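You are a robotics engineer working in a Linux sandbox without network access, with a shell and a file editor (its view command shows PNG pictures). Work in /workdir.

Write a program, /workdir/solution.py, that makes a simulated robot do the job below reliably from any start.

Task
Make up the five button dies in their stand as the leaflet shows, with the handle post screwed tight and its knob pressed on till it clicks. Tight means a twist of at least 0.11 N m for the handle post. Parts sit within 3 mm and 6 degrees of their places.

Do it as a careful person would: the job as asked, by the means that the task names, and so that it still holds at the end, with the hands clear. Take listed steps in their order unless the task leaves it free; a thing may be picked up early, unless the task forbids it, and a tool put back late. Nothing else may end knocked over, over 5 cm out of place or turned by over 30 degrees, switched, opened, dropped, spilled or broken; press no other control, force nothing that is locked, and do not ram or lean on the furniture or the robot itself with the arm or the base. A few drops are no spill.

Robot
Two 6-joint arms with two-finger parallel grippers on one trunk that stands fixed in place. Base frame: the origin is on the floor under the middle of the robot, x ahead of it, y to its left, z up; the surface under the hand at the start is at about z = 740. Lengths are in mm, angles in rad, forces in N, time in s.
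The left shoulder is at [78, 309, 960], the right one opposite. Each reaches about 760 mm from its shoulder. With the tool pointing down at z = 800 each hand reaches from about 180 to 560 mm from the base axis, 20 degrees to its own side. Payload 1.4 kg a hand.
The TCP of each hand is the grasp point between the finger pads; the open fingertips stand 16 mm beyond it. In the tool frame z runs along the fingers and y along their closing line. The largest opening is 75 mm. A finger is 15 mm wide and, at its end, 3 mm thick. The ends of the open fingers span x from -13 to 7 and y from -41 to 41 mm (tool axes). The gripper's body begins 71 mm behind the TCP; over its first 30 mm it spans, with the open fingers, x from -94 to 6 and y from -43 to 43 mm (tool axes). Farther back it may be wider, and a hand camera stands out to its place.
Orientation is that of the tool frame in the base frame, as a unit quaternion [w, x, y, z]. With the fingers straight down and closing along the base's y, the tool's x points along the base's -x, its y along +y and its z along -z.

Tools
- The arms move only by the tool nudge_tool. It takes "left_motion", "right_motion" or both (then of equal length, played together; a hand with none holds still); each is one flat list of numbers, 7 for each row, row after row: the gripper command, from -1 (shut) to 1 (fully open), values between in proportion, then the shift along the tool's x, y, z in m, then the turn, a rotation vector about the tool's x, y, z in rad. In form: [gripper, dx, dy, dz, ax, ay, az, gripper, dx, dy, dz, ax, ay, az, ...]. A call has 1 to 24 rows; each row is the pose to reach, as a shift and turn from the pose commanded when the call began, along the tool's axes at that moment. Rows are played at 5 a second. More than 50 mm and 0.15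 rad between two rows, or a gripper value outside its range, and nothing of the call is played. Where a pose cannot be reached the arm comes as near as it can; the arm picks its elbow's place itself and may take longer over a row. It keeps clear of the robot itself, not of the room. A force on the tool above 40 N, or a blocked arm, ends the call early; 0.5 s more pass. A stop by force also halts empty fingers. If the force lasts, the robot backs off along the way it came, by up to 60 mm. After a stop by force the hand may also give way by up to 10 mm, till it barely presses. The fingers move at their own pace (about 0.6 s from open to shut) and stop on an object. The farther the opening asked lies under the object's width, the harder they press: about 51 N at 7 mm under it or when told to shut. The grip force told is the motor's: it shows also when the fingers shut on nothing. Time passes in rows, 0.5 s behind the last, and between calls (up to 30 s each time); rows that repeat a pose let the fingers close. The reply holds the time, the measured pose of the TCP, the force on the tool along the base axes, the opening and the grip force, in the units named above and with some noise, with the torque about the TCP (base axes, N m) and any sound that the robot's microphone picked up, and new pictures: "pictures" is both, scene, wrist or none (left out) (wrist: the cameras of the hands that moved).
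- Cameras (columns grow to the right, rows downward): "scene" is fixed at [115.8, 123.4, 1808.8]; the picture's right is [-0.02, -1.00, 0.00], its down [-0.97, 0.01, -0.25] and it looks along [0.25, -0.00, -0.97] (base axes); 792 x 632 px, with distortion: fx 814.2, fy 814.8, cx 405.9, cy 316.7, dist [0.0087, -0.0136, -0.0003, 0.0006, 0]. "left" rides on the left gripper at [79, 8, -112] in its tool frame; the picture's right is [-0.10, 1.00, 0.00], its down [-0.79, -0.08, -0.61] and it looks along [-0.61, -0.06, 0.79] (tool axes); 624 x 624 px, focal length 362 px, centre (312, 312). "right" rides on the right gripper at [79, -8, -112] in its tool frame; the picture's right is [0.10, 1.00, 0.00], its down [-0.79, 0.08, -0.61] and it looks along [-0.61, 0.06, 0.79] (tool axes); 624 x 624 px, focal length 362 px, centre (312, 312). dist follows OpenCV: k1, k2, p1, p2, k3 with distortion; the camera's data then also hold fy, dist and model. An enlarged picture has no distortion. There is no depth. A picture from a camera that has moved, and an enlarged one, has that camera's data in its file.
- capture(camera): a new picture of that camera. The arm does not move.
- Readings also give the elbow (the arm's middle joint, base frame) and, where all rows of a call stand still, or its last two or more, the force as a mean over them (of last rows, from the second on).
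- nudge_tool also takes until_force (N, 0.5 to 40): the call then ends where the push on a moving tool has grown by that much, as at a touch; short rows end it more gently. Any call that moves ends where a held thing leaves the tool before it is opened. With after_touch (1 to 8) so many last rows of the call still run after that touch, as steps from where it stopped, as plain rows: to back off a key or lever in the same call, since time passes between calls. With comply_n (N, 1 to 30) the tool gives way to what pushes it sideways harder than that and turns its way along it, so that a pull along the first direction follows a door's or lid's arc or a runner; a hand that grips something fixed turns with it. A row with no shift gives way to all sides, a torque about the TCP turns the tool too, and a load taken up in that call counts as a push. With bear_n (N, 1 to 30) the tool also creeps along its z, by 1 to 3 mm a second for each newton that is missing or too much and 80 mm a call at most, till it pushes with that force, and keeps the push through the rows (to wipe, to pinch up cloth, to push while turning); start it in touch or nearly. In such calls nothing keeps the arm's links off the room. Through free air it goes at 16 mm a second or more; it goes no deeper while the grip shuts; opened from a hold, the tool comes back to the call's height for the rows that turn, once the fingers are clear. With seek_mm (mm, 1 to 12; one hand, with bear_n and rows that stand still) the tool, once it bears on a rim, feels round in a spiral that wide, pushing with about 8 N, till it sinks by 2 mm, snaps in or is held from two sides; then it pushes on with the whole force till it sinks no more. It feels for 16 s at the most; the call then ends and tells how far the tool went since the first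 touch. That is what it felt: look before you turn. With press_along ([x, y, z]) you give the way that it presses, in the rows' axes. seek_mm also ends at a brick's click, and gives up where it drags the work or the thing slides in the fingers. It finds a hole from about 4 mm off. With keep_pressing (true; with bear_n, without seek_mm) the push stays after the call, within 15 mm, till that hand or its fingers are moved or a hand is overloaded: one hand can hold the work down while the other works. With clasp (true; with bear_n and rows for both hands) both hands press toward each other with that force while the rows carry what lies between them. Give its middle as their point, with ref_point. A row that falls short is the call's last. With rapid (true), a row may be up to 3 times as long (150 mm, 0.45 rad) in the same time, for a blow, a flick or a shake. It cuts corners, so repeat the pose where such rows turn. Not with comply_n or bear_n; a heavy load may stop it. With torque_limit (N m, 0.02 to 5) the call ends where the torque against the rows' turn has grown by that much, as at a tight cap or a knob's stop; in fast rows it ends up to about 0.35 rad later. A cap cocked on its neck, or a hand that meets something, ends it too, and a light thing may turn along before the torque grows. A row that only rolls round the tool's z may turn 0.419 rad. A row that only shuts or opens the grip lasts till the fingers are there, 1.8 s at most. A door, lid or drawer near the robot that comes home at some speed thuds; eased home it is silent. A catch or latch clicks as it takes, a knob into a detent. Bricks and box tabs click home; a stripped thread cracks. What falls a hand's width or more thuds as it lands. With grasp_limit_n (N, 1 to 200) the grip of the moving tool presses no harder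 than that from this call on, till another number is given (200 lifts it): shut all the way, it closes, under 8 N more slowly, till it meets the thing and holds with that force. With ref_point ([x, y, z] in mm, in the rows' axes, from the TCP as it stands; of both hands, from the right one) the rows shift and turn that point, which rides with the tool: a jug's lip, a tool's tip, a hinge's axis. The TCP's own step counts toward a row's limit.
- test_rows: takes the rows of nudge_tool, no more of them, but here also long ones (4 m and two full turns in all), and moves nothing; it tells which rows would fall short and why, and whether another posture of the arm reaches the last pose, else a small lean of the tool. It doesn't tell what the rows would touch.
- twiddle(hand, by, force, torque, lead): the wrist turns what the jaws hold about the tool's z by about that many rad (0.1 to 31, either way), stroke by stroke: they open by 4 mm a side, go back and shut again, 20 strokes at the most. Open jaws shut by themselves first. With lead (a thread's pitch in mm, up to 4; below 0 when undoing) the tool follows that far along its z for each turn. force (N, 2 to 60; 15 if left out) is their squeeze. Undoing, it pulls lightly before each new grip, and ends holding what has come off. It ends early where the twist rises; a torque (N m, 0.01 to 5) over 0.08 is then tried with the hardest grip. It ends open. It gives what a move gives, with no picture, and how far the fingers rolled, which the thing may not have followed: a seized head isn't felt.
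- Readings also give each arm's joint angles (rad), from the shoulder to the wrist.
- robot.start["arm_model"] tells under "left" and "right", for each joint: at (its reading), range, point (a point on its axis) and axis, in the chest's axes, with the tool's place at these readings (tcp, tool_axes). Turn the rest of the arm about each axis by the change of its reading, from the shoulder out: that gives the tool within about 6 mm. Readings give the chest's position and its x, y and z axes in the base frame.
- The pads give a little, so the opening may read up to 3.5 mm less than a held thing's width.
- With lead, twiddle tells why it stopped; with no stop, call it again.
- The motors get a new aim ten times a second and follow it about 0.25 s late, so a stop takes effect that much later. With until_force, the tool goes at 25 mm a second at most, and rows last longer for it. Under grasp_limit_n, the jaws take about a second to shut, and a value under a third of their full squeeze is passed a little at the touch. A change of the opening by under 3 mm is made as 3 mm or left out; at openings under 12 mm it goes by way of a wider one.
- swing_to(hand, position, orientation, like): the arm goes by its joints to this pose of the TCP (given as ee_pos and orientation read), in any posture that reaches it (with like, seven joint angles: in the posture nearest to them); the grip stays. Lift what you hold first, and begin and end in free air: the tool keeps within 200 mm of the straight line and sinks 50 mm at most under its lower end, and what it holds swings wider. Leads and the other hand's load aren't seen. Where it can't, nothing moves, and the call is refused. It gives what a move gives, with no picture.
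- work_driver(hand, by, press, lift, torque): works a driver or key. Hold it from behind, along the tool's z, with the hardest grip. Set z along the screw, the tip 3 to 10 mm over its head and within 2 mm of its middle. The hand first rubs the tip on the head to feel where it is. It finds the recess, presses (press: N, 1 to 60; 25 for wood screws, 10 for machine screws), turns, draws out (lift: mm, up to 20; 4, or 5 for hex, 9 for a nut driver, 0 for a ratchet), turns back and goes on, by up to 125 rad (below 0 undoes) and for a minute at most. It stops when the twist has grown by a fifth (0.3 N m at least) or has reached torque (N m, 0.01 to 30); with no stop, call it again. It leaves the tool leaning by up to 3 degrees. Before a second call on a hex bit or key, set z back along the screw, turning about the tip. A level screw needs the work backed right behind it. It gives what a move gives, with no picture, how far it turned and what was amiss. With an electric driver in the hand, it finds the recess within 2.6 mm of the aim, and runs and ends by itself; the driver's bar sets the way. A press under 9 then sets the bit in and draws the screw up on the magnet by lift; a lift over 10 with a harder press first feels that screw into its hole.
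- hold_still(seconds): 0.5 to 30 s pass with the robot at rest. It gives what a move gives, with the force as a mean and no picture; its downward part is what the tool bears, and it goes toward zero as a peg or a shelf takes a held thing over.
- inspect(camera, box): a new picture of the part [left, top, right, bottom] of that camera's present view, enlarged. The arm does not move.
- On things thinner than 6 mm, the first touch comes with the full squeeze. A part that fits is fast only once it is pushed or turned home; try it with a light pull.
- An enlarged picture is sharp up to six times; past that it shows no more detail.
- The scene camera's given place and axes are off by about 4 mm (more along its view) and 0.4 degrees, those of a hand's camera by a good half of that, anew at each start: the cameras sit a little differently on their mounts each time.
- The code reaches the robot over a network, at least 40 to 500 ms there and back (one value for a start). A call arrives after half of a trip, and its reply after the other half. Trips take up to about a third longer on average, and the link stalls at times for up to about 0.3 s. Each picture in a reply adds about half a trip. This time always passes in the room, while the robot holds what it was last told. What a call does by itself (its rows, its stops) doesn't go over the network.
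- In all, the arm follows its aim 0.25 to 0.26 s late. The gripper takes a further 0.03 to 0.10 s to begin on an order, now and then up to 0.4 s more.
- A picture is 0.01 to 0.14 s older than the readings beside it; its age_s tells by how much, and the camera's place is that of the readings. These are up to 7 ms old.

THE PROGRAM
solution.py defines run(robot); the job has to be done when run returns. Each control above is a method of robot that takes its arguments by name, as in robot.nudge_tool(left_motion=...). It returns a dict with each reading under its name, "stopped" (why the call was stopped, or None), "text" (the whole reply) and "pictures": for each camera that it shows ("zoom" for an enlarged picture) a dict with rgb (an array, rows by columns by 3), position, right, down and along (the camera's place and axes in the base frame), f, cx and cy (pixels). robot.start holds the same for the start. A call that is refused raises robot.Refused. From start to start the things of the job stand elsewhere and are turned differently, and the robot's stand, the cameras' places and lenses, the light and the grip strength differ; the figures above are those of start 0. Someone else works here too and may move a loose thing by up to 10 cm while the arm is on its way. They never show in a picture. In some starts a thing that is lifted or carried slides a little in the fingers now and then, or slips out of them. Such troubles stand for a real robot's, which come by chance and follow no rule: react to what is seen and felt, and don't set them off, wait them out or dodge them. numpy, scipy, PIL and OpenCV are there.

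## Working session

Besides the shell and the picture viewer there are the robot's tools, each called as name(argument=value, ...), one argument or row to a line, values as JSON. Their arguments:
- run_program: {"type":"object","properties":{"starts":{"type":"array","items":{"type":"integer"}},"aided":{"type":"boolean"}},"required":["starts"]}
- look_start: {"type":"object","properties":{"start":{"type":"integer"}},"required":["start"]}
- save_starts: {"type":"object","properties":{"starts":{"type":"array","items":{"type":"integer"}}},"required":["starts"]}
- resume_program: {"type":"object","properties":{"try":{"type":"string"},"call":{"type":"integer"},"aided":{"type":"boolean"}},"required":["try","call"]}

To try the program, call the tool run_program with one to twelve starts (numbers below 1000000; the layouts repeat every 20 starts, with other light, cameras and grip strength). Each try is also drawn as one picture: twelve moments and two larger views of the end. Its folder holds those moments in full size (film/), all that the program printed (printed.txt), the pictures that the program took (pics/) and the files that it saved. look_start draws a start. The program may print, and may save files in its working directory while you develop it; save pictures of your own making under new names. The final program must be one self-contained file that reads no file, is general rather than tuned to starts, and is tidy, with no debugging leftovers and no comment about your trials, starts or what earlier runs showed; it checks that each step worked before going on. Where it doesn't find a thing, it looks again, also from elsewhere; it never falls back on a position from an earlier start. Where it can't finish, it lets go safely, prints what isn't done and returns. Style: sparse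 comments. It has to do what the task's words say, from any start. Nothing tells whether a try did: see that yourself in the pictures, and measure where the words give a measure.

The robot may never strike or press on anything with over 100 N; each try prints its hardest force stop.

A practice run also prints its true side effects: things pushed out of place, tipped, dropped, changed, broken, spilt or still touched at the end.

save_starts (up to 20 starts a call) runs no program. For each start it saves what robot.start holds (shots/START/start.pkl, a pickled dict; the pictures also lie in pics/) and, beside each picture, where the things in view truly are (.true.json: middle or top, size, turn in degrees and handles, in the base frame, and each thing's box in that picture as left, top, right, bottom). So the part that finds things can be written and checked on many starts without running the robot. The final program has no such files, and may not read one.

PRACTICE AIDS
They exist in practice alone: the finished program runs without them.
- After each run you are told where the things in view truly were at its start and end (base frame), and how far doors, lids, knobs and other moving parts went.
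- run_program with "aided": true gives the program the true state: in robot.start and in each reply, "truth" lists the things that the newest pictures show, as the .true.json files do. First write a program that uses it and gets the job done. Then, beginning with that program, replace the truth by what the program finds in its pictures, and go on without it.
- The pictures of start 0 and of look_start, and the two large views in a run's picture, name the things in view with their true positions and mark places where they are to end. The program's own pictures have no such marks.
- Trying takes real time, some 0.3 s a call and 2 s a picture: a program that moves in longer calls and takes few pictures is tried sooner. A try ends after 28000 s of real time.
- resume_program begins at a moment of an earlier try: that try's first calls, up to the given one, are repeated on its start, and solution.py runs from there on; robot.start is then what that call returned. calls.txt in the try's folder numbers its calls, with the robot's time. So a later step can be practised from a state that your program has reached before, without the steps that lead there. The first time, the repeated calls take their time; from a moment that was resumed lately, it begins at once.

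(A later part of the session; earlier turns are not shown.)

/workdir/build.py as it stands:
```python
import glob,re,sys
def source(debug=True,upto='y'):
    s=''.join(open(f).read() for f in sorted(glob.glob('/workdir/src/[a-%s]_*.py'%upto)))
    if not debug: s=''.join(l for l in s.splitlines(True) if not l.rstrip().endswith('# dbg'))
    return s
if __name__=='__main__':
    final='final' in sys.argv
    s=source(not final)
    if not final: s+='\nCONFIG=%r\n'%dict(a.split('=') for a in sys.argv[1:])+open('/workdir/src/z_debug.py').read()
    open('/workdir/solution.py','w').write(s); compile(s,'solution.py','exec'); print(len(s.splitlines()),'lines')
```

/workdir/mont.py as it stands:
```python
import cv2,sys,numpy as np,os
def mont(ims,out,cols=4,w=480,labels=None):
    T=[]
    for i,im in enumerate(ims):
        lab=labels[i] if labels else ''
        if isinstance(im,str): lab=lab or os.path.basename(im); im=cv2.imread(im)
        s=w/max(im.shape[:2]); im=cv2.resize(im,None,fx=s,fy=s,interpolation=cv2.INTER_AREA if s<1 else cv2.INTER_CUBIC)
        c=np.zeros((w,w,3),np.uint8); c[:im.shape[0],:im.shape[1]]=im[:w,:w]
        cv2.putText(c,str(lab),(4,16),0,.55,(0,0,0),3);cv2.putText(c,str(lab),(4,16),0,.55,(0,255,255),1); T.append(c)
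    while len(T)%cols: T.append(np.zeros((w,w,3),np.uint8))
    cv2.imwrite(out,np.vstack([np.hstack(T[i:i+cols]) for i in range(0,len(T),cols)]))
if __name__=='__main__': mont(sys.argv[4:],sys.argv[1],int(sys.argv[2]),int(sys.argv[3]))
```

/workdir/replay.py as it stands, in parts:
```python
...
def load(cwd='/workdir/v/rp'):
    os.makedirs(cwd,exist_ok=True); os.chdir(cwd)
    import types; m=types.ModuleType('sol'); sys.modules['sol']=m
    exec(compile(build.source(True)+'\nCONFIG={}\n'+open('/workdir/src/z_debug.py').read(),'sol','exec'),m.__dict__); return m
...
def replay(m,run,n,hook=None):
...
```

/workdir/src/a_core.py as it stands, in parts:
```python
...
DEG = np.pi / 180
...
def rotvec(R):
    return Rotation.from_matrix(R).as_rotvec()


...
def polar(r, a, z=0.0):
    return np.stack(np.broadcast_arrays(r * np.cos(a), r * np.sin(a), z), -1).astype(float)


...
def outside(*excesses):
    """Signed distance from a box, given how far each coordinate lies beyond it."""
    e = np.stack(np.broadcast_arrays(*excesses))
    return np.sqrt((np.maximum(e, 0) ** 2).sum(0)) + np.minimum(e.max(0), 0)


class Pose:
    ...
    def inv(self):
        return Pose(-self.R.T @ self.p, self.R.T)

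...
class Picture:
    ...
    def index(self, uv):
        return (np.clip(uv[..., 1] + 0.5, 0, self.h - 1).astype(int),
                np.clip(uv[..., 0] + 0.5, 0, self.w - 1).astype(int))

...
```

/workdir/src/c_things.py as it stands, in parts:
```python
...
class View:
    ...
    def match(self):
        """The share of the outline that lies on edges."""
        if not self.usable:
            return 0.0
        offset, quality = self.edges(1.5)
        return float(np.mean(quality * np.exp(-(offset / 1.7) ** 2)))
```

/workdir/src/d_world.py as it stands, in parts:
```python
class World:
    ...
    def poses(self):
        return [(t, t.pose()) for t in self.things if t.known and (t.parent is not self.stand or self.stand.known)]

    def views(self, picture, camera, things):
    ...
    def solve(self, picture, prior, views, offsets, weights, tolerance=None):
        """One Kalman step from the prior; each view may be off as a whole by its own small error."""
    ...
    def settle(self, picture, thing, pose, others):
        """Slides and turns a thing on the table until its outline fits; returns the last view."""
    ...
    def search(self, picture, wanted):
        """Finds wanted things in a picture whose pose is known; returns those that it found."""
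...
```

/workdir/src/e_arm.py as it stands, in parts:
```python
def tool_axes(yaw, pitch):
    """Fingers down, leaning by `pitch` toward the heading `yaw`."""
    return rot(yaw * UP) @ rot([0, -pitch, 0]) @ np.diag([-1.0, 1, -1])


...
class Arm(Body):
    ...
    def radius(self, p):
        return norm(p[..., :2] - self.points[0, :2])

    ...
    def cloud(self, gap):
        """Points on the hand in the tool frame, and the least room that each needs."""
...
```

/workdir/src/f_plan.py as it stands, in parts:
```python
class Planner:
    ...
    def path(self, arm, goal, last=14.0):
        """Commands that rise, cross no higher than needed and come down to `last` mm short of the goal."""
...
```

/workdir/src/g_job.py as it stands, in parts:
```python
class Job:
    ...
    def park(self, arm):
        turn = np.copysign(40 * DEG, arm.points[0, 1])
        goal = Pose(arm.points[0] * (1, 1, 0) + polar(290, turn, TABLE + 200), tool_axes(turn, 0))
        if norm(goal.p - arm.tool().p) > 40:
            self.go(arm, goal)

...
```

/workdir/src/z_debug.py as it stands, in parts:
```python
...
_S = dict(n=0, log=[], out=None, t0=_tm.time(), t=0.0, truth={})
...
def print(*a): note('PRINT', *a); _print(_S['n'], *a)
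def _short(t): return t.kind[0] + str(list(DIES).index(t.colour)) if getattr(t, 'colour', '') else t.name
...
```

```bash
cd /workdir && echo 15; tail -14 runs/020_start15/notes.txt | cut -c1-330; echo 9; awk '$1>=250 && $1<=266' runs/020_start9/notes.txt | cut -c1-220; echo 3;  awk '$1>=440 && $1<=475' runs/020_start3/notes.txt | cut -c1-200; grep END runs/020_*/notes.txt
```

```text
15
 209 set down [0.2  0.42 1.19] [0.8 3.2 1.1]
 211 route blue anvil left 4.20 10.00 None [4.21  inf]
 214 went right 39 lag [ 1.31 -1.82 -2.17] off [-0.99  1.94 -0.14]
 217 went left 34 lag [-3.59  0.38 -4.31] off [ 3.6  -0.31  1.69]
 218 look left stand:79/0.1 tray:72/0.3 a1:70 a3:54 s0:86/0.5 s4:82 [ 1.2  1.1 -0.8] [ 0.1 -0.1  0.1]
 219 at grasp off [-0.11 -1.81 -0.93] lag [-3.46  2.28 -3.24]
 220 gap 31.80 33.00
 221 look left stand:90/0.0 tray:72/0.2 a1:69 a3:44/0.2 s0:68/0.1 s4:83 [ 0.4 -0.1 -0.3] [ 0.1 -0.1  0.1]
 221 in hand [ 1.44  0.06 13.69] [-0.17 -0.   -0.99]
 223    text nudge_tool left hand out of reach, approached as far as the arm can: row 3 (row 3: the arm would meet the robot's body; short by 8.0 mm and 0.0 rad)
 223 PRINT the left arm was stopped: out of reach
 223 PRINT FAILED blue anvil still held
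 224 PRINT Not finished: still held
 224 END sim 586 real 647 cpu 52 rss 691
9
 251 look left stand:81/0.4 post:61 a0:75 a3:75 a4:72 [-0.2 -0.5 -0.3] [-0.1 -0.   0.1]
 251 seated? yellow anvil [ 0.05 -0.08  1.25] 0.63 0.72
 251 ===== black sleeve sim 591 real 676 cpu 45
 251 route black sleeve right 5.60 -10.00 [275.  10. 740.] [8.57 6.59 5.56 5.66 5.73 5.7  6.97]
 254 went left 29 lag [ 0.26 -0.81 -3.5 ] off [-0.57  1.29  1.57]
 257 went right 28 lag [-0.59 -0.71 -1.13] off [ 0.56  0.63 -1.45]
 258 look right p1:87/0.4 [ 1.9 -0.1  0.2] [ 0.1 -0.2 -0.1]
 258 PRINT the black sleeve is not where it was
 260 went right 15 lag [ 0.84 -1.75 -2.05] off [-1.36  1.63 -0.54]
 261 look right tray:86/0.5 s2:87/0.4 s4:83/0.5 p1:73 p4:76 knob:93/0.6 +s0:77/0.5 [0.8 0.3 0.4] [-0.  -0.3 -0.3]
 261 route black sleeve right 5.50 -10.00 [275.  10. 740.] [8.5  6.55 5.55 5.65 5.72 5.69 6.96]
 263 went right 14 lag [-1.41  0.6  -1.29] off [ 0.81 -0.77 -1.49]
 264 look right p1:82/0.4 [ 0.9  0.1 -0.1] [ 0.  -0.1 -0. ]
 264 PRINT the black sleeve is not where it was
 266 went right 15 lag [ 0.42 -0.81 -1.37] off [-0.93  0.6  -1.24]
3
 440 home [ 0.7  -0.59 -1.07] [-0.3 -0.1  0.9]
 443 look right stand:80/0.4 post:75 s0:82/0.4 s1:77/0.4 s2:63/0.3 s3:67/0.2 s4:72/0.6 p0:87 p1:69/0.4 p2:80 p4:68 [ 0.6  0.1 -0.5] [-0. -0.  0.]
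 443 seated? yellow plunger [0.43 0.28 0.25] 0.79 0.68
 443 ===== knob sim 1032 real 1141 cpu 82
 443 route knob right 5.10 -10.00 [275. -65. 744.] [10.82  8.34  5.12  5.27  5.81  5.33  5.65]
 446 went right 25 lag [-1.2  -1.83 -2.74] off [0.92 1.32 1.33]
 447 look right  [0. 0. 0.] [0. 0. 0.]
 447 PRINT the knob is not where it was
 449 went right 14 lag [ 0.05 -1.68 -3.17] off [-0.08  1.51  0.75]
 450 look right tray:80/0.3 [ 0.3  1.3 -0.1] [ 0.2 -0.4 -0.3]
 452 went right 24 lag [-0.96 -1.57 -2.56] off [0.67 0.67 0.15]
 454 went left 10 lag [-0.88  0.46 -2.04] off [ 1.04 -0.56 -0.48]
 455 look left tray:78/0.6 [-3.7  1.1  0.9] [-0.1 -0.3 -0.3]
 457 went left 11 lag [-1.05  0.08 -2.07] off [ 2.95 -0.67 -0.82]
 458 look left tray:92/0.5 [ 0.1  0.7 -0.6] [0.1 0.  0.2]
 460 went left 16 lag [ 0.36  0.17 -1.38] off [ 0.48 -0.87 -1.  ]
 461 look left tray:88/0.5 [1.2 0.1 1.7] [0.3 0.1 0.1]
 463 went left 10 lag [ 0.37  0.03 -0.85] off [-0.49 -0.31 -2.12]
 464 look left tray:89/0.5 [-0.7  0.6  0.5] [-0.1  0.2  0. ]
 466 went left 13 lag [-0.1   1.08 -1.02] off [ 0.38 -1.62 -2.15]
 469 went right 25 lag [-2.05 -1.65 -3.27] off [2.03 1.4  0.8 ]
 470 look right stand:68/0.0 tray:80/0.4 +knob:91 [0.  0.3 0.7] [ 0.1  0.1 -0.2]
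 470 route knob right 5.10 -10.00 [275. -65. 744.] [10.87  8.38  5.12  5.27  5.82  5.33  5.65]
 472 went right 12 lag [-1.78 -0.61 -1.54] off [ 1.78  0.31 -1.32]
 473 look right  [0. 0. 0.] [0. 0. 0.]
 473 PRINT the knob is not where it was
 475 went right 14 lag [ 0.28 -2.42 -1.7 ] off [-0.27  2.24 -0.94]
runs/020_start11/notes.txt: 500 END sim 1146 real 1310 cpu 89 rss 612
runs/020_start12/notes.txt: 321 END sim 933 real 720 cpu 66 rss 744
runs/020_start13/notes.txt: 561 END sim 1316 real 1551 cpu 99 rss 732
runs/020_start14/notes.txt: 208 END sim 492 real 569 cpu 42 rss 1014
runs/020_start15/notes.txt: 224 END sim 586 real 647 cpu 52 rss 691
runs/020_start16/notes.txt: 576 END sim 1328 real 1544 cpu 109 rss 647
runs/020_start17/notes.txt: 474 END sim 1147 real 1317 cpu 78 rss 678
runs/020_start19/notes.txt: 507 END sim 1372 real 1499 cpu 94 rss 672
runs/020_start3/notes.txt: 513 END sim 1231 real 1311 cpu 118 rss 601
runs/020_start9/notes.txt: 427 END sim 1072 real 1140 cpu 120 rss 581
```

```bash
cd /workdir && python3 mont.py v/a.png 2 640 runs/020_start12/o0005_right.jpg runs/020_start12/o0041_right.jpg runs/020_start9/o0258_right.jpg runs/020_start3/o0447_right.jpg
```

```text
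(no output)
```

View /workdir/v/a.png

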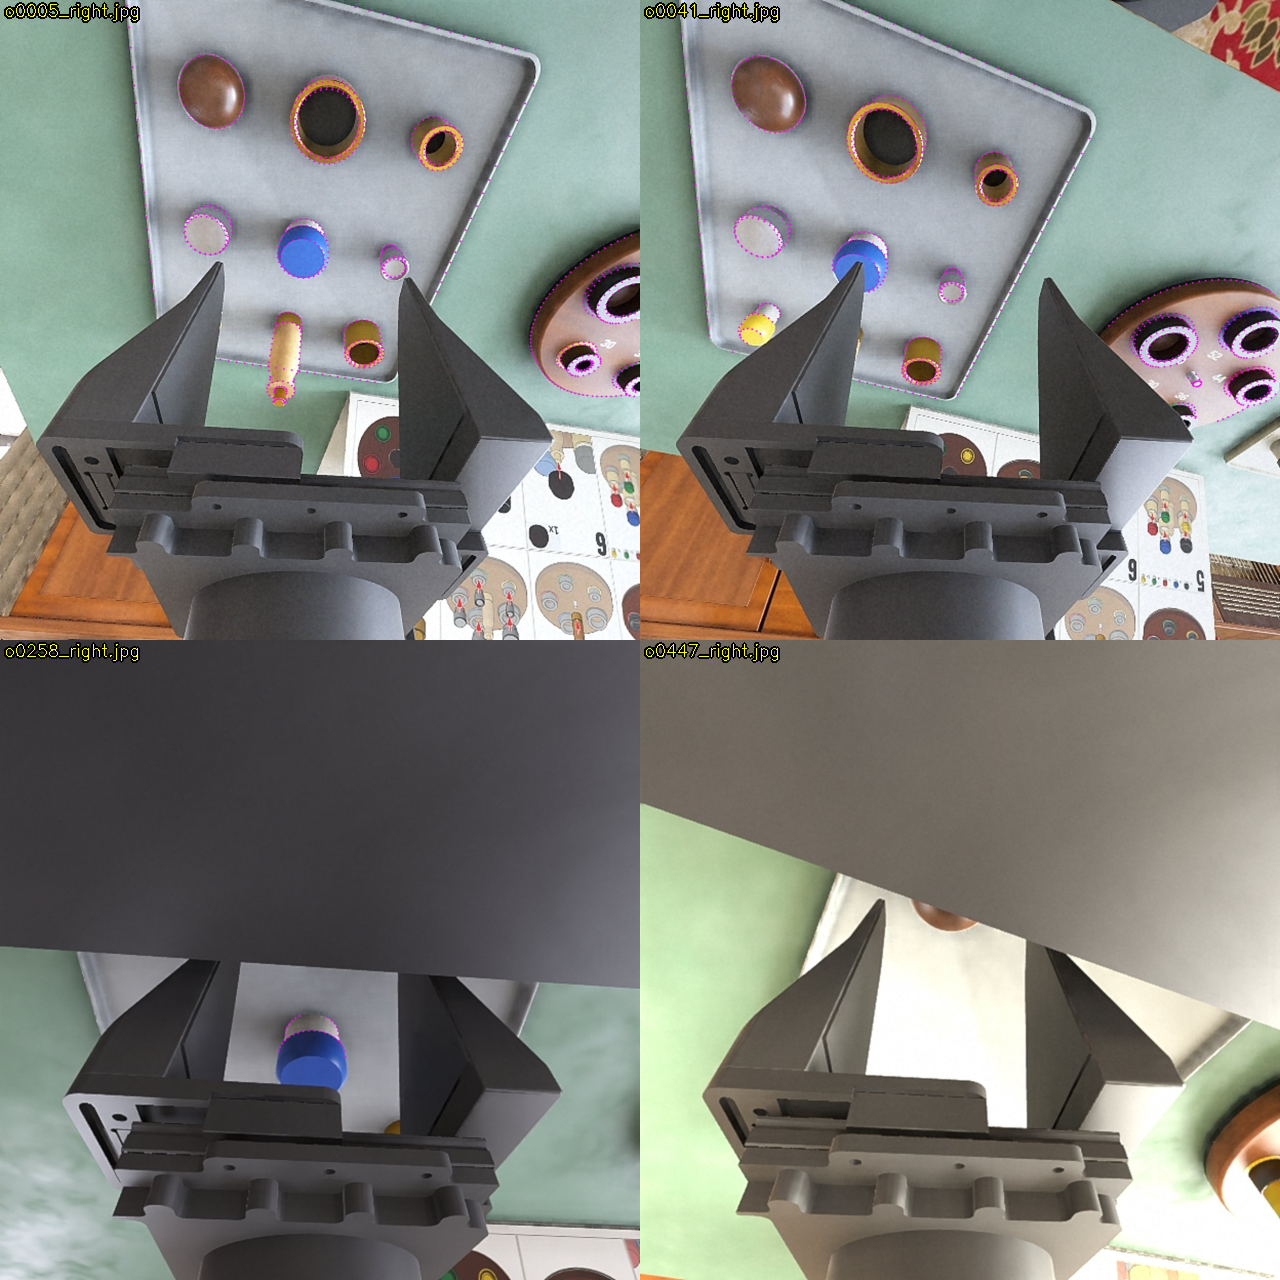

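```bash
cd /workdir && cat > /tmp/q.py <<'E'
import sys; sys.path.insert(0,'/workdir')
import pickle,numpy as np,replay
m=replay.load()
for st,n in ((14,207),(15,223)):
    run='/workdir/runs/020_start%d'%st
    L={l[1]:l for l in pickle.load(open(run+'/log.pkl','rb')) if l[0]=='call'}
    for k in (n-2,n-1,n):
        r=L[k][4]; print(st,k,np.array(r['left_ee_pos']),np.array(r['left_joint angles']),r['left_elbow'],len(L[k][3]['left_motion'])//7)
    S=pickle.load(open(run+'/start.pkl','rb')); print(S['arm_model']['left']['range'])
    print(np.array(S['arm_model']['left']['point']))
    print([l for l in open(run+'/notes.txt') if 'route' in l][-1])
E
python3 /tmp/q.py; grep -n "def replay" -A16 replay.py | head -3; sed -i 's|run=glob.glob(./workdir/runs/%03d_\*.%run)\[0\]|run="/workdir/runs/"+run|' replay.py; grep -n 'run="/work' replay.py
```

```text
14 205 [492.9 291.9 773.2] [ 0.01  0.9   0.    1.36  0.79  1.52 -0.07] [286.0, 297.9, 1125.0] 1
14 206 [476.5  77.4 914.6] [ 0.5   1.02  0.    0.54  1.54  1.39 -0.88] [275.8, 182.2, 1097.1] 24
14 207 [462.2  48.8 909. ] [ 0.56  1.02  0.    0.56  1.53  1.38 -0.98] [267.0, 167.8, 1096.9] 11
[[-2.58309, 3.01942], [-1.53589, 2.05949], [0.0, 0.0], [0.03491, 3.05433], [-1.53589, 1.53589], [0.03491, 3.10669], [-2.05949, 2.05949]]
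[[ 60.  300.  -40.9]
 [ 78.1 308.5   0. ]
 [ 78.1 308.5   0. ]
 [103.3 320.5 262.5]
 [330.9 428.3 248.6]
 [366.9 445.4 174.7]
 [331.1 429.  139.3]]
 195 route red anvil left 3.70 10.00 None [3.69  inf]

15 221 [275.6  21.  775.7] [ 0.93  0.54  0.    2.    0.39  1.57 -0.09] [153.2, 176.1, 1187.0] 1
15 222 [223.2 220.5 905.2] [ 0.45 -0.33  0.    2.38  0.91  1.62  0.21] [2.1, 328.0, 1209.9] 24
15 223 [224.5 220.  879. ] [ 0.45 -0.29  0.    2.47  0.78  1.62  0.21] [8.9, 323.9, 1213.1] 6
[[-2.58309, 3.01942], [-1.53589, 2.05949], [0.0, 0.0], [0.03491, 3.05433], [-1.53589, 1.53589], [0.03491, 3.10669], [-2.05949, 2.05949]]
[[ 60.  300.  -40.9]
 [ 76.8 310.9   0. ]
 [ 76.8 310.9   0. ]
 [ 95.9 323.3 263. ]
 [307.1 460.3 246.8]
 [340.4 481.9 172.9]
 [307.1 460.9 137.5]]
 211 route blue anvil left 4.20 10.00 None [4.21  inf]

30:def replay(m,run,n,hook=None):
31-    run=glob.glob('/workdir/runs/%03d_*'%run)[0]
32-    cps=[int(f[-8:-4]) for f in glob.glob(run+'/cp*.pkl')]; k=max([c for c in cps if c<n],default=0)
31:    run="/workdir/runs/"+run
```

```bash
cd /workdir && cat > /tmp/q.py <<'E'
import sys; sys.path.insert(0,'/workdir')
import pickle,numpy as np,replay,glob
m=replay.load(); m.show=lambda *a:0; m.note=lambda *a:0
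look=m.Job.look
def lk(s,arm,wanted=(),picture=None):
    picture=arm.picture(); r=look(s,arm,wanted,picture); w=s.world; others=w.poses()
    for v in w.views(picture,arm.camera,[t for t in r if t in w.parts and t.kind in('anvil','sleeve') and t.parent is None]):
        t=v.thing
        if v.share>.7:
            o=[x for x in others if x[0] is not t]
            ms=np.array([w.settle(picture,u,v.pose,o).match() for u in w.parts if u.kind==t.kind])
            k=list(m.DIES).index(t.colour)
            if t.kind=='anvil' or ms.argmax()!=k or np.sort(ms)[-2]>.8*ms[k]: print(m._S['n'],m._short(t),'%.1f'%v.scale,ms, '' if ms.argmax()==k else '<<<<')
    return r
m.Job.look=lk
replay.replay(m,'020_start12',48,hook=1)
E
python3 /tmp/q.py
```

```text
5 a4 1.2 [0.08 0.07 0.24 0.57 0.6 ] 
5 a1 1.2 [0.28 0.59 0.29 0.11 0.1 ] 
8 a1 1.8 [0.18 0.63 0.34 0.15 0.13] 
8 a4 1.7 [0.03 0.17 0.29 0.48 0.52] 
15 a4 1.0 [0.23 0.32 0.42 0.7  0.38] <<<<
18 a0 1.0 [0.77 0.39 0.29 0.08 0.11] 
18 a2 1.3 [0.14 0.26 0.68 0.24 0.16] 
21 a0 1.3 [0.71 0.26 0.21 0.08 0.09] 
21 a2 1.8 [0.06 0.14 0.62 0.32 0.18] 
24 a0 1.0 [0.74 0.42 0.31 0.09 0.09] 
24 a2 1.2 [0.14 0.18 0.72 0.3  0.25] 
27 a2 1.3 [0.1  0.22 0.7  0.31 0.16] 
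30 a0 1.4 [0.72 0.27 0.2  0.11 0.11] 
30 a2 1.8 [0.06 0.12 0.66 0.34 0.18] 
33 a0 1.4 [0.71 0.25 0.19 0.08 0.06] 
38 a1 1.2 [0.3  0.56 0.36 0.17 0.11] 
38 a4 1.2 [0.1  0.1  0.23 0.63 0.51] <<<<
41 a1 1.3 [0.3  0.57 0.33 0.08 0.1 ] 
41 a4 1.2 [0.05 0.17 0.31 0.57 0.5 ] <<<<
44 a1 1.8 [0.2  0.64 0.25 0.1  0.05] 
44 a4 1.8 [0.06 0.19 0.27 0.68 0.5 ] <<<<
47 a4 1.7 [0.04 0.16 0.33 0.55 0.53] <<<<
```

```bash
cd /workdir && cat > e2.py <<'E'
def experiment(job):
    R=job.robot; out=[]
    for arm in job.arms: job.park(arm)
    for arm in job.arms:
      sg=np.sign(arm.points[0,1])
      for az in ((-0.9,-0.45,0.3) if sg>0 else (0.5,)):
        for z in (790,840,890,940):
          for pitch in (-20,0,15,30):
            for yaw in (0,0.7,-1.4):
              A=tool_axes(az+yaw,pitch*DEG); P=[Pose(arm.points[0]*(1,1,0)+polar(r,az,z),A) for r in range(310,70,-10)]
              back=arm.command.inv(); rows=[[0.3,*s.p/1000,*rotvec(s.R)] for s in (back@p for p in P)]
              try: t=R.r.test_rows(**{arm.side+'_motion':np.ravel(rows).tolist()})['text']
              except R.Refused as e: t='REF '+str(e)
              t=' | '.join(l for l in t.splitlines() if not l.startswith(('left_', 'right_', 'time_s', 'chest', 'left joints', 'right joints')))
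              out.append((arm.side,az,z,pitch,yaw,[(p.p,p.R) for p in P],t))
    _pk.dump(out,open('out.pkl','wb'))
E
python3 build.py exp=e2.py
```

```text
1541 lines
```

run_program(
  starts=[15],
)

```text
start 15: the program ran to its end; ended at 55 s after 197 calls; force stops 0; side effects: none; picture: runs/021_start15/film.png
truly, at the start (base frame, mm): die stand middle [283.0, 197.0, 759.0], turned 68.0 degrees; smallest anvil middle [211.0, 449.0, 758.0], turned -81.0 degrees; smallest brass sleeve middle [217.0, -59.0, 759.0], turned -92.0 degrees; yellow plunger middle [395.0, -214.0, 762.0], turned -92.0 degrees; small anvil middle [309.0, -63.0, 758.0], turned -92.0 degrees; small brass sleeve middle [290.0, 537.0, 759.0], turned -81.0 degrees; green plunger middle [369.0, 625.0, 762.0], turned -81.0 degrees; medium anvil middle [302.0, 464.0, 758.0], turned -81.0 degrees; medium brass sleeve middle [400.0, -66.0, 759.0], turned -92.0 degrees; red plunger middle [278.0, 610.0, 762.0], turned -81.0 degrees; large anvil middle [303.0, -211.0, 758.0], turned -92.0 degrees; large brass sleeve middle [199.0, 522.0, 759.0], turned -81.0 degrees; blue plunger middle [306.0, -137.0, 762.0], turned -92.0 degrees; largest anvil middle [381.0, 552.0, 758.0], turned -81.0 degrees; largest brass sleeve middle [214.0, -133.0, 759.0], turned -92.0 degrees; black plunger middle [392.0, 479.0, 762.0], turned -81.0 degrees
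truly, at the end (base frame, mm): die stand middle [283.0, 197.0, 759.0], turned 68.0 degrees; smallest anvil middle [211.0, 449.0, 758.0], turned -81.0 degrees; smallest brass sleeve middle [217.0, -59.0, 759.0], turned -92.0 degrees; yellow plunger middle [395.0, -214.0, 762.0], turned -92.0 degrees; small anvil middle [309.0, -63.0, 758.0], turned -92.0 degrees; small brass sleeve middle [290.0, 537.0, 759.0], turned -81.0 degrees; green plunger middle [369.0, 625.0, 762.0], turned -81.0 degrees; medium anvil middle [302.0, 464.0, 758.0], turned -81.0 degrees; medium brass sleeve middle [400.0, -66.0, 759.0], turned -92.0 degrees; red plunger middle [278.0, 610.0, 762.0], turned -81.0 degrees; large anvil middle [303.0, -211.0, 758.0], turned -92.0 degrees; large brass sleeve middle [199.0, 522.0, 759.0], turned -81.0 degrees; blue plunger middle [306.0, -137.0, 762.0], turned -92.0 degrees; largest anvil middle [381.0, 552.0, 758.0], turned -81.0 degrees; largest brass sleeve middle [214.0, -133.0, 759.0], turned -92.0 degrees; black plunger middle [392.0, 479.0, 762.0], turned -81.0 degrees
```

```bash
cd /workdir && cat > /tmp/q.py <<'E'
import sys; sys.path.insert(0,'/workdir')
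import pickle,numpy as np,replay,re
m=replay.load()
class R: start=pickle.load(open('/workdir/runs/021_start15/start.pkl','rb'))
job=m.Job(R); rows={}
for side,az,z,pitch,yaw,P,t in pickle.load(open('/workdir/runs/021_start15/out.pkl','rb')):
    arm=job.arms[side=='right']; k=re.search(r'\(row (\d+): ([^;]*); short by ([\d.]+)',t)
    if not k: rows.setdefault((side,az,pitch,yaw),[]).append('%-26s'%t[:20]); continue
    T=m.Pose(*P[int(k[1])-1]); pts=T(arm.cloud(49)[0]); q,room=arm.solve([T])
    ds=arm.radius(pts[pts[:,2]>862]).min(); dp=m.outside(*(pts-m.PLATFORM).T[::2]).min()
    if dp>3 and room[0]>0.04: rows.setdefault((side,az,pitch,yaw),[]).append('z%d r%3d s%3d p%3d %s q2 %.2f'%(z,arm.radius(T.p),ds,dp,'B' if 'body' in k[2] else k[2][:7],q[0,2]))
for k,v in rows.items(): print(k[0][0],*k[1:],' | '.join(v))
E
python3 /tmp/q.py
```

```text
l -0.9 -20 0 z790 r229 s162 p  6 B q2 1.96 | z890 r100 s 33 p 12 B q2 2.38
l -0.9 0 0 z790 r249 s134 p  5 B q2 2.22 | z890 r150 s 35 p 11 B q2 2.40 | z940 r100 s  9 p 61 B q2 2.36
l -0.9 15 -1.4 z790 r300 s216 p 11 B q2 2.20 | z890 r130 s 47 p 10 B q2 2.56 | z940 r110 s 28 p 60 B q2 2.41
l -0.9 30 -1.4 z790 r260 s176 p  3 B q2 2.39 | z890 r130 s 47 p 10 B q2 2.56 | z940 r119 s 37 p 60 B q2 2.39
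l -0.9 -20 -1.4 z840 r310 s257 p  5 B q2 1.92 | z890 r110 s 66 p 12 B q2 2.53 | z940 r110 s 66 p 62 B q2 2.37
l -0.9 -20 0.7 z890 r 90 s 27 p 12 B q2 2.46 | z940 r 79 s 20 p 62 B q2 2.34
l -0.9 0 0.7 z890 r 90 s 30 p 11 B q2 2.58 | z940 r 90 s 30 p 61 B q2 2.39
l -0.9 0 -1.4 z890 r119 s 53 p 11 B q2 2.56 | z940 r110 s 45 p 61 B q2 2.40
l -0.9 15 0 z890 r180 s 37 p 10 B q2 2.49 | z940 r150 s 10 p 60 B q2 2.37
l -0.9 15 0.7 z890 r110 s 27 p 10 B q2 2.63 | z940 r 90 s  8 p 60 B q2 2.45
l -0.9 30 0 z890 r210 s 49 p 12 B q2 2.62 | z940 r190 s 29 p 60 B q2 2.47
l -0.9 30 0.7 z890 r119 s 24 p 10 B q2 2.70 | z940 r100 s 18 p 60 B q2 2.50
l -0.45 -20 -1.4 z790 r209 s166 p  5 B q2 2.39 | z840 r199 s155 p  6 B q2 2.37 | z890 r109 s 66 p 12 B q2 2.53 | z940 r 99 s 57 p 62 B q2 2.39
l -0.45 15 -1.4 z790 r190 s106 p  5 B q2 2.66 | z890 r130 s 47 p 10 B q2 2.56 | z940 r109 s 28 p 60 B q2 2.41
l -0.45 30 -1.4 z790 r180 s 96 p  4 B q2 2.69 | z890 r130 s 47 p 10 B q2 2.56 | z940 r120 s 37 p 60 B q2 2.39
l -0.45 0 0 z840 r160 s 44 p 15 B q2 2.50 | z890 r150 s 35 p 17 B q2 2.40 | z940 r 99 s  9 p 61 B q2 2.36
l -0.45 15 0 z840 r190 s 47 p 34 B q2 2.61 | z890 r180 s 37 p 43 B q2 2.49 | z940 r150 s 10 p 62 B q2 2.37
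l -0.45 30 0 z840 r190 s 29 p 12 B q2 2.83 | z890 r209 s 49 p 62 B q2 2.62 | z940 r190 s 29 p 83 B q2 2.47
l -0.45 30 0.7 z840 r160 s 56 p  7 B q2 2.82 | z890 r120 s 24 p 10 B q2 2.70 | z940 r 99 s 18 p 60 B q2 2.50
l -0.45 -20 0 z890 r 99 s 33 p 12 B q2 2.38
l -0.45 -20 0.7 z890 r 90 s 27 p 12 B q2 2.46 | z940 r 80 s 20 p 62 B q2 2.34
l -0.45 0 0.7 z890 r 90 s 30 p 11 B q2 2.58 | z940 r 90 s 30 p 61 B q2 2.39
l -0.45 0 -1.4 z890 r120 s 53 p 11 B q2 2.56 | z940 r109 s 45 p 61 B q2 2.40
l -0.45 15 0.7 z890 r109 s 27 p 10 B q2 2.63 | z940 r 90 s  8 p 60 B q2 2.45
l 0.3 0 0 z790 r140 s 25 p  4 B q2 2.68 | z840 r160 s 44 p 29 B q2 2.50 | z890 r150 s 35 p 26 B q2 2.40 | z940 r 99 s  9 p 61 B q2 2.36
l 0.3 0 0.7 z840 r150 s 65 p  3 B q2 2.57 | z890 r 89 s 30 p 11 B q2 2.58 | z940 r 89 s 30 p 61 B q2 2.39
l 0.3 15 0 z840 r189 s 47 p 44 B q2 2.61 | z890 r180 s 37 p 56 B q2 2.49 | z940 r150 s 10 p 66 B q2 2.37
l 0.3 30 0 z840 r189 s 29 p 12 B q2 2.83 | z890 r209 s 49 p 62 B q2 2.62 | z940 r189 s 29 p 93 B q2 2.47
l 0.3 -20 0 z890 r 99 s 33 p 12 B q2 2.38
l 0.3 -20 0.7 z890 r 89 s 27 p 12 B q2 2.46 | z940 r 80 s 20 p 62 B q2 2.34
l 0.3 -20 -1.4 z890 r110 s 66 p 12 B q2 2.53 | z940 r110 s 66 p 62 B q2 2.37
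l 0.3 0 -1.4 z890 r119 s 53 p 11 B q2 2.56 | z940 r110 s 45 p 61 B q2 2.40
l 0.3 15 0.7 z890 r110 s 27 p 10 B q2 2.63 | z940 r 89 s  8 p 60 B q2 2.45
l 0.3 15 -1.4 z890 r129 s 47 p 10 B q2 2.56 | z940 r110 s 28 p 60 B q2 2.41
l 0.3 30 0.7 z890 r119 s 24 p 10 B q2 2.70 | z940 r 99 s 18 p 60 B q2 2.50
l 0.3 30 -1.4 z890 r129 s 47 p 10 B q2 2.56 | z940 r119 s 37 p 60 B q2 2.39
r 0.5 -20 -1.4 z790 r160 s123 p  3 B q2 2.58 | z840 r160 s115 p  6 B q2 2.51 | z890 r110 s 66 p 12 B q2 2.53 | z940 r110 s 66 p 62 B q2 2.37
r 0.5 15 0.7 z790 r190 s106 p  5 B q2 2.70 | z840 r170 s 86 p  4 B q2 2.66 | z890 r110 s 27 p 10 B q2 2.63 | z940 r100 s 17 p 60 B q2 2.44
r 0.5 0 0 z840 r160 s 45 p 10 B q2 2.50 | z890 r150 s 35 p 13 B q2 2.40 | z940 r100 s 10 p 61 B q2 2.36
r 0.5 15 0 z840 r190 s 46 p 28 B q2 2.61 | z890 r180 s 37 p 38 B q2 2.49 | z940 r150 s 10 p 61 B q2 2.37
r 0.5 30 0 z840 r190 s 29 p 13 B q2 2.83 | z890 r210 s 48 p 62 B q2 2.62 | z940 r190 s 29 p 79 B q2 2.47
r 0.5 -20 0 z890 r100 s 34 p 12 B q2 2.38
r 0.5 -20 0.7 z890 r 90 s 49 p 12 B q2 2.46 | z940 r 80 s 41 p 62 B q2 2.34
r 0.5 0 0.7 z890 r 90 s 44 p 11 B q2 2.58 | z940 r 90 s 44 p 61 B q2 2.39
r 0.5 0 -1.4 z890 r120 s 53 p 11 B q2 2.56 | z940 r110 s 45 p 61 B q2 2.40
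r 0.5 15 -1.4 z890 r130 s 47 p 10 B q2 2.56 | z940 r110 s 28 p 60 B q2 2.41
r 0.5 30 0.7 z890 r120 s 24 p 10 B q2 2.70 | z940 r100 s 18 p 60 B q2 2.50
r 0.5 30 -1.4 z890 r130 s 47 p 10 B q2 2.56 | z940 r120 s 37 p 60 B q2 2.39
```

```bash
cd /workdir && grep -H -E "lost|PRINT|SLIP" runs/020_start{11,12,13,16,17,19}/notes.txt runs/020_start{3,9,14,15}/notes.txt runs/018_*/notes.txt | grep -v -E "not where|FAILED|Not fin|no room" | cut -c6-120 | head -40; grep -h -A9 "press" runs/020_start1[13679]/notes.txt | grep -E "press|eased|snap|seated" | cut -c1-130 | tail -42
```

```text
020_start13/notes.txt: 495 lost yellow plunger 0.00
020_start19/notes.txt:  19 lost blue plunger 0.25
020_start19/notes.txt: 143 lost black plunger 0.01
020_start14/notes.txt: 151 SLIP black anvil [589.37 356.04 740.  ] [583.58 354.66 831.02]
020_start14/notes.txt: 153 PRINT the black anvil slipped out of the fingers
020_start14/notes.txt: 207 PRINT the left arm was stopped: out of reach
020_start15/notes.txt: 223 PRINT the left arm was stopped: out of reach
018_start3/notes.txt:  36 lost red sleeve 0.04
018_start3/notes.txt:  85 PRINT the fingers missed the post
018_start3/notes.txt: 110 PRINT the hand did not get over the post
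018_start3/notes.txt: 134 PRINT the hand did not get over the post
018_start3/notes.txt: 158 PRINT the hand did not get over the post
018_start3/notes.txt: 182 PRINT the hand did not get over the post
018_start3/notes.txt: 196 PRINT the right arm was stopped: stopped in row 2 (right hand): the force on the tool pas
018_start3/notes.txt: 214 lost stand 0.29
018_start3/notes.txt: 220 lost yellow anvil 0.22
018_start3/notes.txt: 302 lost red anvil 0.04
018_start3/notes.txt: 373 PRINT the left arm was stopped: stopped in row 3 (right hand): the force on the tool pass
018_start3/notes.txt: 533 lost black plunger 0.05
018_start3/notes.txt: 546 lost black anvil 0.01
018_start3/notes.txt: 557 lost black anvil 0.01
018_start9/notes.txt:  35 lost blue anvil 0.05
 488 press [0.76 0.   1.92] [-0.3  0.1  2.6] [-1.64  1.35 -6.12]
 489 press [ 0.9  -0.04  1.51] [ 2.6 -0.1  6.2] [ -1.74   1.35 -10.72]
 490 press [ 0.99 -0.21  1.4 ] [ 3.6 -1.5  9.1] [ -1.64   1.55 -15.62]
 491 press [ 0.8  -0.11  0.8 ] [ 0.9 -0.5 10.8] [ -1.44   1.45 -20.02]
 492 press [ 0.74 -0.31  0.6 ] [-0.5  0.3 12.4] [ -1.34   1.65 -24.82]
 493    text nudge_tool heard: snap
 493 press [ 0.33  0.   -0.62] [-0.3  0.4 15.4] [ -0.94   1.35 -28.62]
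 494 eased [ 0.24 -0.1   0.8 ] [-3.8  2.  -0.3] [-0.84  1.45 -5.4 ]
 497 seated? knob [ 0.44 -0.19  2.  ] 0.41 0.83
 548 press [-0.81 -0.3   2.26] [2.8 3.2 1.2] [-0.16 -2.63 -0.95]
 549 press [-0.68  0.14  1.71] [3.  2.6 4. ] [-0.26 -3.03 -5.45]
 550 press [-0.39  0.51  1.47] [2.8 1.7 3.4] [ -0.26  -3.23 -10.45]
 551 press [-0.15  0.74  0.93] [0.  0.1 4.4] [ -0.46  -3.43 -14.95]
 552 press [0.08 0.68 0.6 ] [1.  0.6 7.4] [ -0.56  -3.23 -19.75]
 553 press [-0.35  1.05  0.3 ] [0.7 1.1 8.1] [ -0.06  -3.63 -24.45]
 554    text nudge_tool heard: snap
 554 press [-0.51  0.61 -1.06] [ 0.2  0.5 10.7] [  0.04  -3.23 -28.05]
 555 eased [-0.36 -0.32  0.91] [2.6 1.8 0.3] [-0.36 -2.43 -5.7 ]
 558 seated? knob [-0.07  0.18  1.55] 1.65 0.87
 566 press [ 0.1  -0.09  3.38] [1.  1.4 2.3] [ -2.78  -9.36 -10.04]
 567 press [0.35 0.11 2.47] [-0.7 -0.3  2.9] [ -2.98  -9.56 -14.14]
 568 press [0.42 0.45 1.67] [-0.5  0.8  6.2] [ -2.98  -9.86 -18.34]
 569    text nudge_tool heard: snap
 569 press [0.1  0.5  0.29] [-1.6 -0.1  7.9] [ -2.78  -9.86 -21.94]
 570 eased [-0.23 -0.66  1.31] [-2.7 -2.2 -2.6] [-2.48 -8.76 -5.  ]
 573 seated? knob [-0.17  0.05  0.84] 0.74 0.81
 462 press [0.1  1.05 3.05] [5.9 7.9 1.9] [-0.53 -2.97 -5.6 ]
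 463 press [0.31 1.13 1.54] [2.4 5.8 5.5] [-0.73 -3.07 -9.1 ]
 464 press [0.28 1.13 1.22] [-1.8 -2.4  4.3] [ -0.53  -2.97 -13.9 ]
 465 press [0.46 1.46 0.55] [0.6 2.8 6.7] [ -0.73  -3.27 -18.3 ]
 466 press [ 0.43  1.65 -0.25] [1.9 4.2 7.4] [ -0.63  -3.47 -22.5 ]
 467    text nudge_tool heard: snap
 467 press [ 0.25  1.4  -0.82] [ 2.2  3.2 10.2] [ -0.53  -3.07 -27.  ]
 468 eased [0.11 0.75 0.65] [-5.5 -6.5 -3. ] [-0.43 -2.47 -5.4 ]
 471 seated? knob [-0.29 -0.3   2.18] 0.60 0.80
 497 press [-0.06 -0.08  2.58] [-0.7 -2.   0.9] [ 2.27 -0.83 -7.46]
 498 press [-0.15  0.44  1.94] [0.8 3.9 4.4] [  2.37  -1.33 -11.86]
 499 press [0.2  0.23 1.13] [-0.3  1.2  5.7] [  2.07  -1.03 -16.06]
 500    text nudge_tool heard: snap
 500 press [0.24 0.28 0.46] [0.  3.4 7.4] [  2.17  -1.13 -20.46]
 501 eased [ 0.18 -0.22  1.18] [-5.4 -8.4 -5.7] [ 2.27 -0.63 -4.7 ]
 504 seated? knob [-0.08  0.24  1.94] 2.04 0.79
```

```bash
cd /workdir && cat > /tmp/q.py <<'E'
import re,glob,numpy as np
np.set_printoptions(precision=2,suppress=True,linewidth=200)
S=[];D=[];st=[];blocked=0;push=0;ab=[]
for f in sorted(glob.glob('/workdir/runs/020_*/notes.txt')):
    L=open(f).read().splitlines(); cur=None;first=None
    for i,l in enumerate(L):
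        if '=====' in l:
            w=l.split(); cur=w[2] if w[2] in('post','knob') else w[3][0]+str('black blue red green yellow'.split().index(w[2]))
        if ' gap ' in l: first=None
        if 'in hand' in l or 'above seen' in l:
            k=re.search(r' \+?%s:(\d+)'%cur,L[i-1]); k=int(k[1]) if k else 0
            if first is None: first=k
            else:
                D.append((k,first))
                s=re.search(r'stand:(\d+)',L[i-1])
                if 'above' in l: st.append(int(s[1]) if s else 0)
                if k<.8*first or k<52: print(f[14:-10],l[:5],cur,first,k)
        blocked+='blocked' in l; push+='pushed' in l
        if 'seated?' in l: S.append(float(l.split()[-1]))
D=np.array(D); print(len(D),np.percentile(D[:,0],[0,1,5,50]),np.percentile(D[:,0]/D[:,1],[0,1,5,50]),'stand',np.percentile(st,[0,1,5,50]),'blocked',blocked,push,'seated',np.percentile(S,[0,5,50]))
E
python3 /tmp/q.py
```

```text
020_start11  209  a2 71 46
020_start11  211  a2 71 53
020_start11  484  knob 79 61
284 [46.   53.   62.15 76.  ] [0.65 0.82 0.91 1.03] stand [61.   64.32 73.   80.  ] blocked 24 139 seated [0.64 0.71 0.8 ]/tmp/q.py:20: RuntimeWarning: divide by zero encountered in divide
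  D=np.array(D); print(len(D),np.percentile(D[:,0],[0,1,5,50]),np.percentile(D[:,0]/D[:,1],[0,1,5,50]),'stand',np.percentile(st,[0,1,5,50]),'blocked',blocked,push,'seated',np.percentile(S,[0,5,50]))
```

```bash
cd /workdir && awk '$1>=204 && $1<=219' runs/020_start11/notes.txt | cut -c1-170; awk '$1>=494 && $1<=503' runs/020_start13/notes.txt | cut -c1-170;  awk '($1>=18 && $1<=24) || ($1>=143 && $1<=146)' runs/020_start19/notes.txt | cut -c1-170; python3 mont.py v/a.png 3 480 runs/020_start11/o020[569]_*.jpg runs/020_start11/o0211_*.jpg runs/020_start19/o0019_*.jpg runs/020_start19/o0143_*.jpg
```

```text
 204 at grasp off [-0.97 -0.83 -0.48] lag [-0.26  0.87 -3.65]
 205 gap 26.70 28.00
 206 look left stand:93/0.0 tray:81/0.2 a2:71 a4:65/0.3 s1:85/0.2 s3:75 p0:71/0.3 p2:82/0.3 p3:62/0.2 [ 0.1 -0.6 -0.2] [0.1 0.  0.1]
 206 in hand [-1.08  0.11 14.63] [-0.17  0.   -0.99]
 208 went left 24 lag [-0.6   0.88 -3.63] off [0.57 0.19 1.1 ]
 209 look left stand:77/0.3 tray:87/0.2 post:83 a1:79 a2:46 s2:87/0.3 [-0.5 -0.6 -0.3] [ 0.   0.1 -0. ]
 209 in hand [-0.57  0.08 15.05] [-0.17 -0.01 -0.98]
 211 look left stand:82/0.3 tray:85/0.1 post:82 a1:78 a2:53 s2:91/0.1 [0.4 0.2 0. ] [0. 0. 0.]
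 211 above seen [-0.66  0.99 -0.87] 0.48
 212 pushed [-0.34  1.85 -5.38] [ 5.6 -0.8 -1. ]
 213 home [-0.75  0.78  0.9 ] [-1.4  0.6  3.8]
 216 look left stand:81/0.3 tray:85/0.1 post:83 a1:82 a2:80 s2:85/0.2 [-0.1 -0.5 -0.2] [ 0.1 -0.  -0. ]
 216 seated? red anvil [ 0.16 -0.14 -0.74] 0.53 0.80
 216 ===== green anvil sim 495 real 564 cpu 38
 216 route green anvil left 2.60 10.00 None [2.57 5.59]
 218 went left 22 lag [-2.41  2.02 -7.65] off [ 2.53 -1.24  5.38]
 219 look left tray:70/0.2 a3:63 s0:82 s2:89 s4:86 p1:84/0.3 p4:65/0.4 knob:77 [-0.1  0.9 -1.9] [ 0.5 -0.1 -0. ]
 494 went right 26 lag [-0.5  -2.72 -3.01] off [0.37 2.76 0.42]
 495 lost yellow plunger 0.00
 495 look right tray:85/0.3 +p4:0 +p4:76 [1.1 1.4 0.8] [ 0.  -0.1 -0. ]
 497 went right 11 lag [ 1.08 -1.66 -2.2 ] off [-1.52  1.27 -0.65]
 498 look right tray:83/0.3 p4:73 [0.5 0.4 0.8] [-0.  -0.1  0.1]
 499 at grasp off [-0.12  0.73  0.09] lag [ 0.71 -2.64 -2.74]
 500 gap 23.40 25.00
 501 look right tray:81/0.2 p4:80 [-0.2 -0.2  0.6] [-0.1 -0.   0.1]
 501 in hand [ 0.11  0.14 15.81] [-0.18  0.   -0.98]
  18 went left 25 lag [-0.22 -0.92 -2.39] off [ 0.22  0.92 -0.11]
  19 lost blue plunger 0.25
  19 look left stand:80 a3:46/0.5 s4:44 +p0:71 +a2:63 [-4.3 12.8  3.8] [2.4 0.6 2.7]
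  21 went left 21 lag [ 0.46 -2.08 -2.8 ] off [-0.41  1.92  0.17]
  22 look left tray:88/0.5 a2:58 p0:68 +s3:77 +p3:70 +p2:65 +a0:61 [ 4.2 -6.2  0.8] [-0.3  1.2 -0.1]
  24 went left 14 lag [ 0.97 -0.35 -1.63] off [-1.4   0.75 -0.9 ]
 143 lost black plunger 0.01
 143 look left tray:83/0.3 a0:67 s3:82/0.5 p2:60/0.5 p3:61/0.6 [-0.6 -2.1 -1.2] [-0.4  0.2 -0.1]
 144 at grasp off [-0.22  1.13  0.86] lag [ 0.29 -0.38 -2.53]
 145 gap 36.80 38.00
 146 look left tray:85/0.2 a0:64 s3:77 p2:56/0.3 p3:58 [ 0.4 -0.1 -1. ] [-0.1 -0.   0. ]
 146 in hand [ 1.54 -0.01 15.35] [-0.17  0.   -0.98]
```

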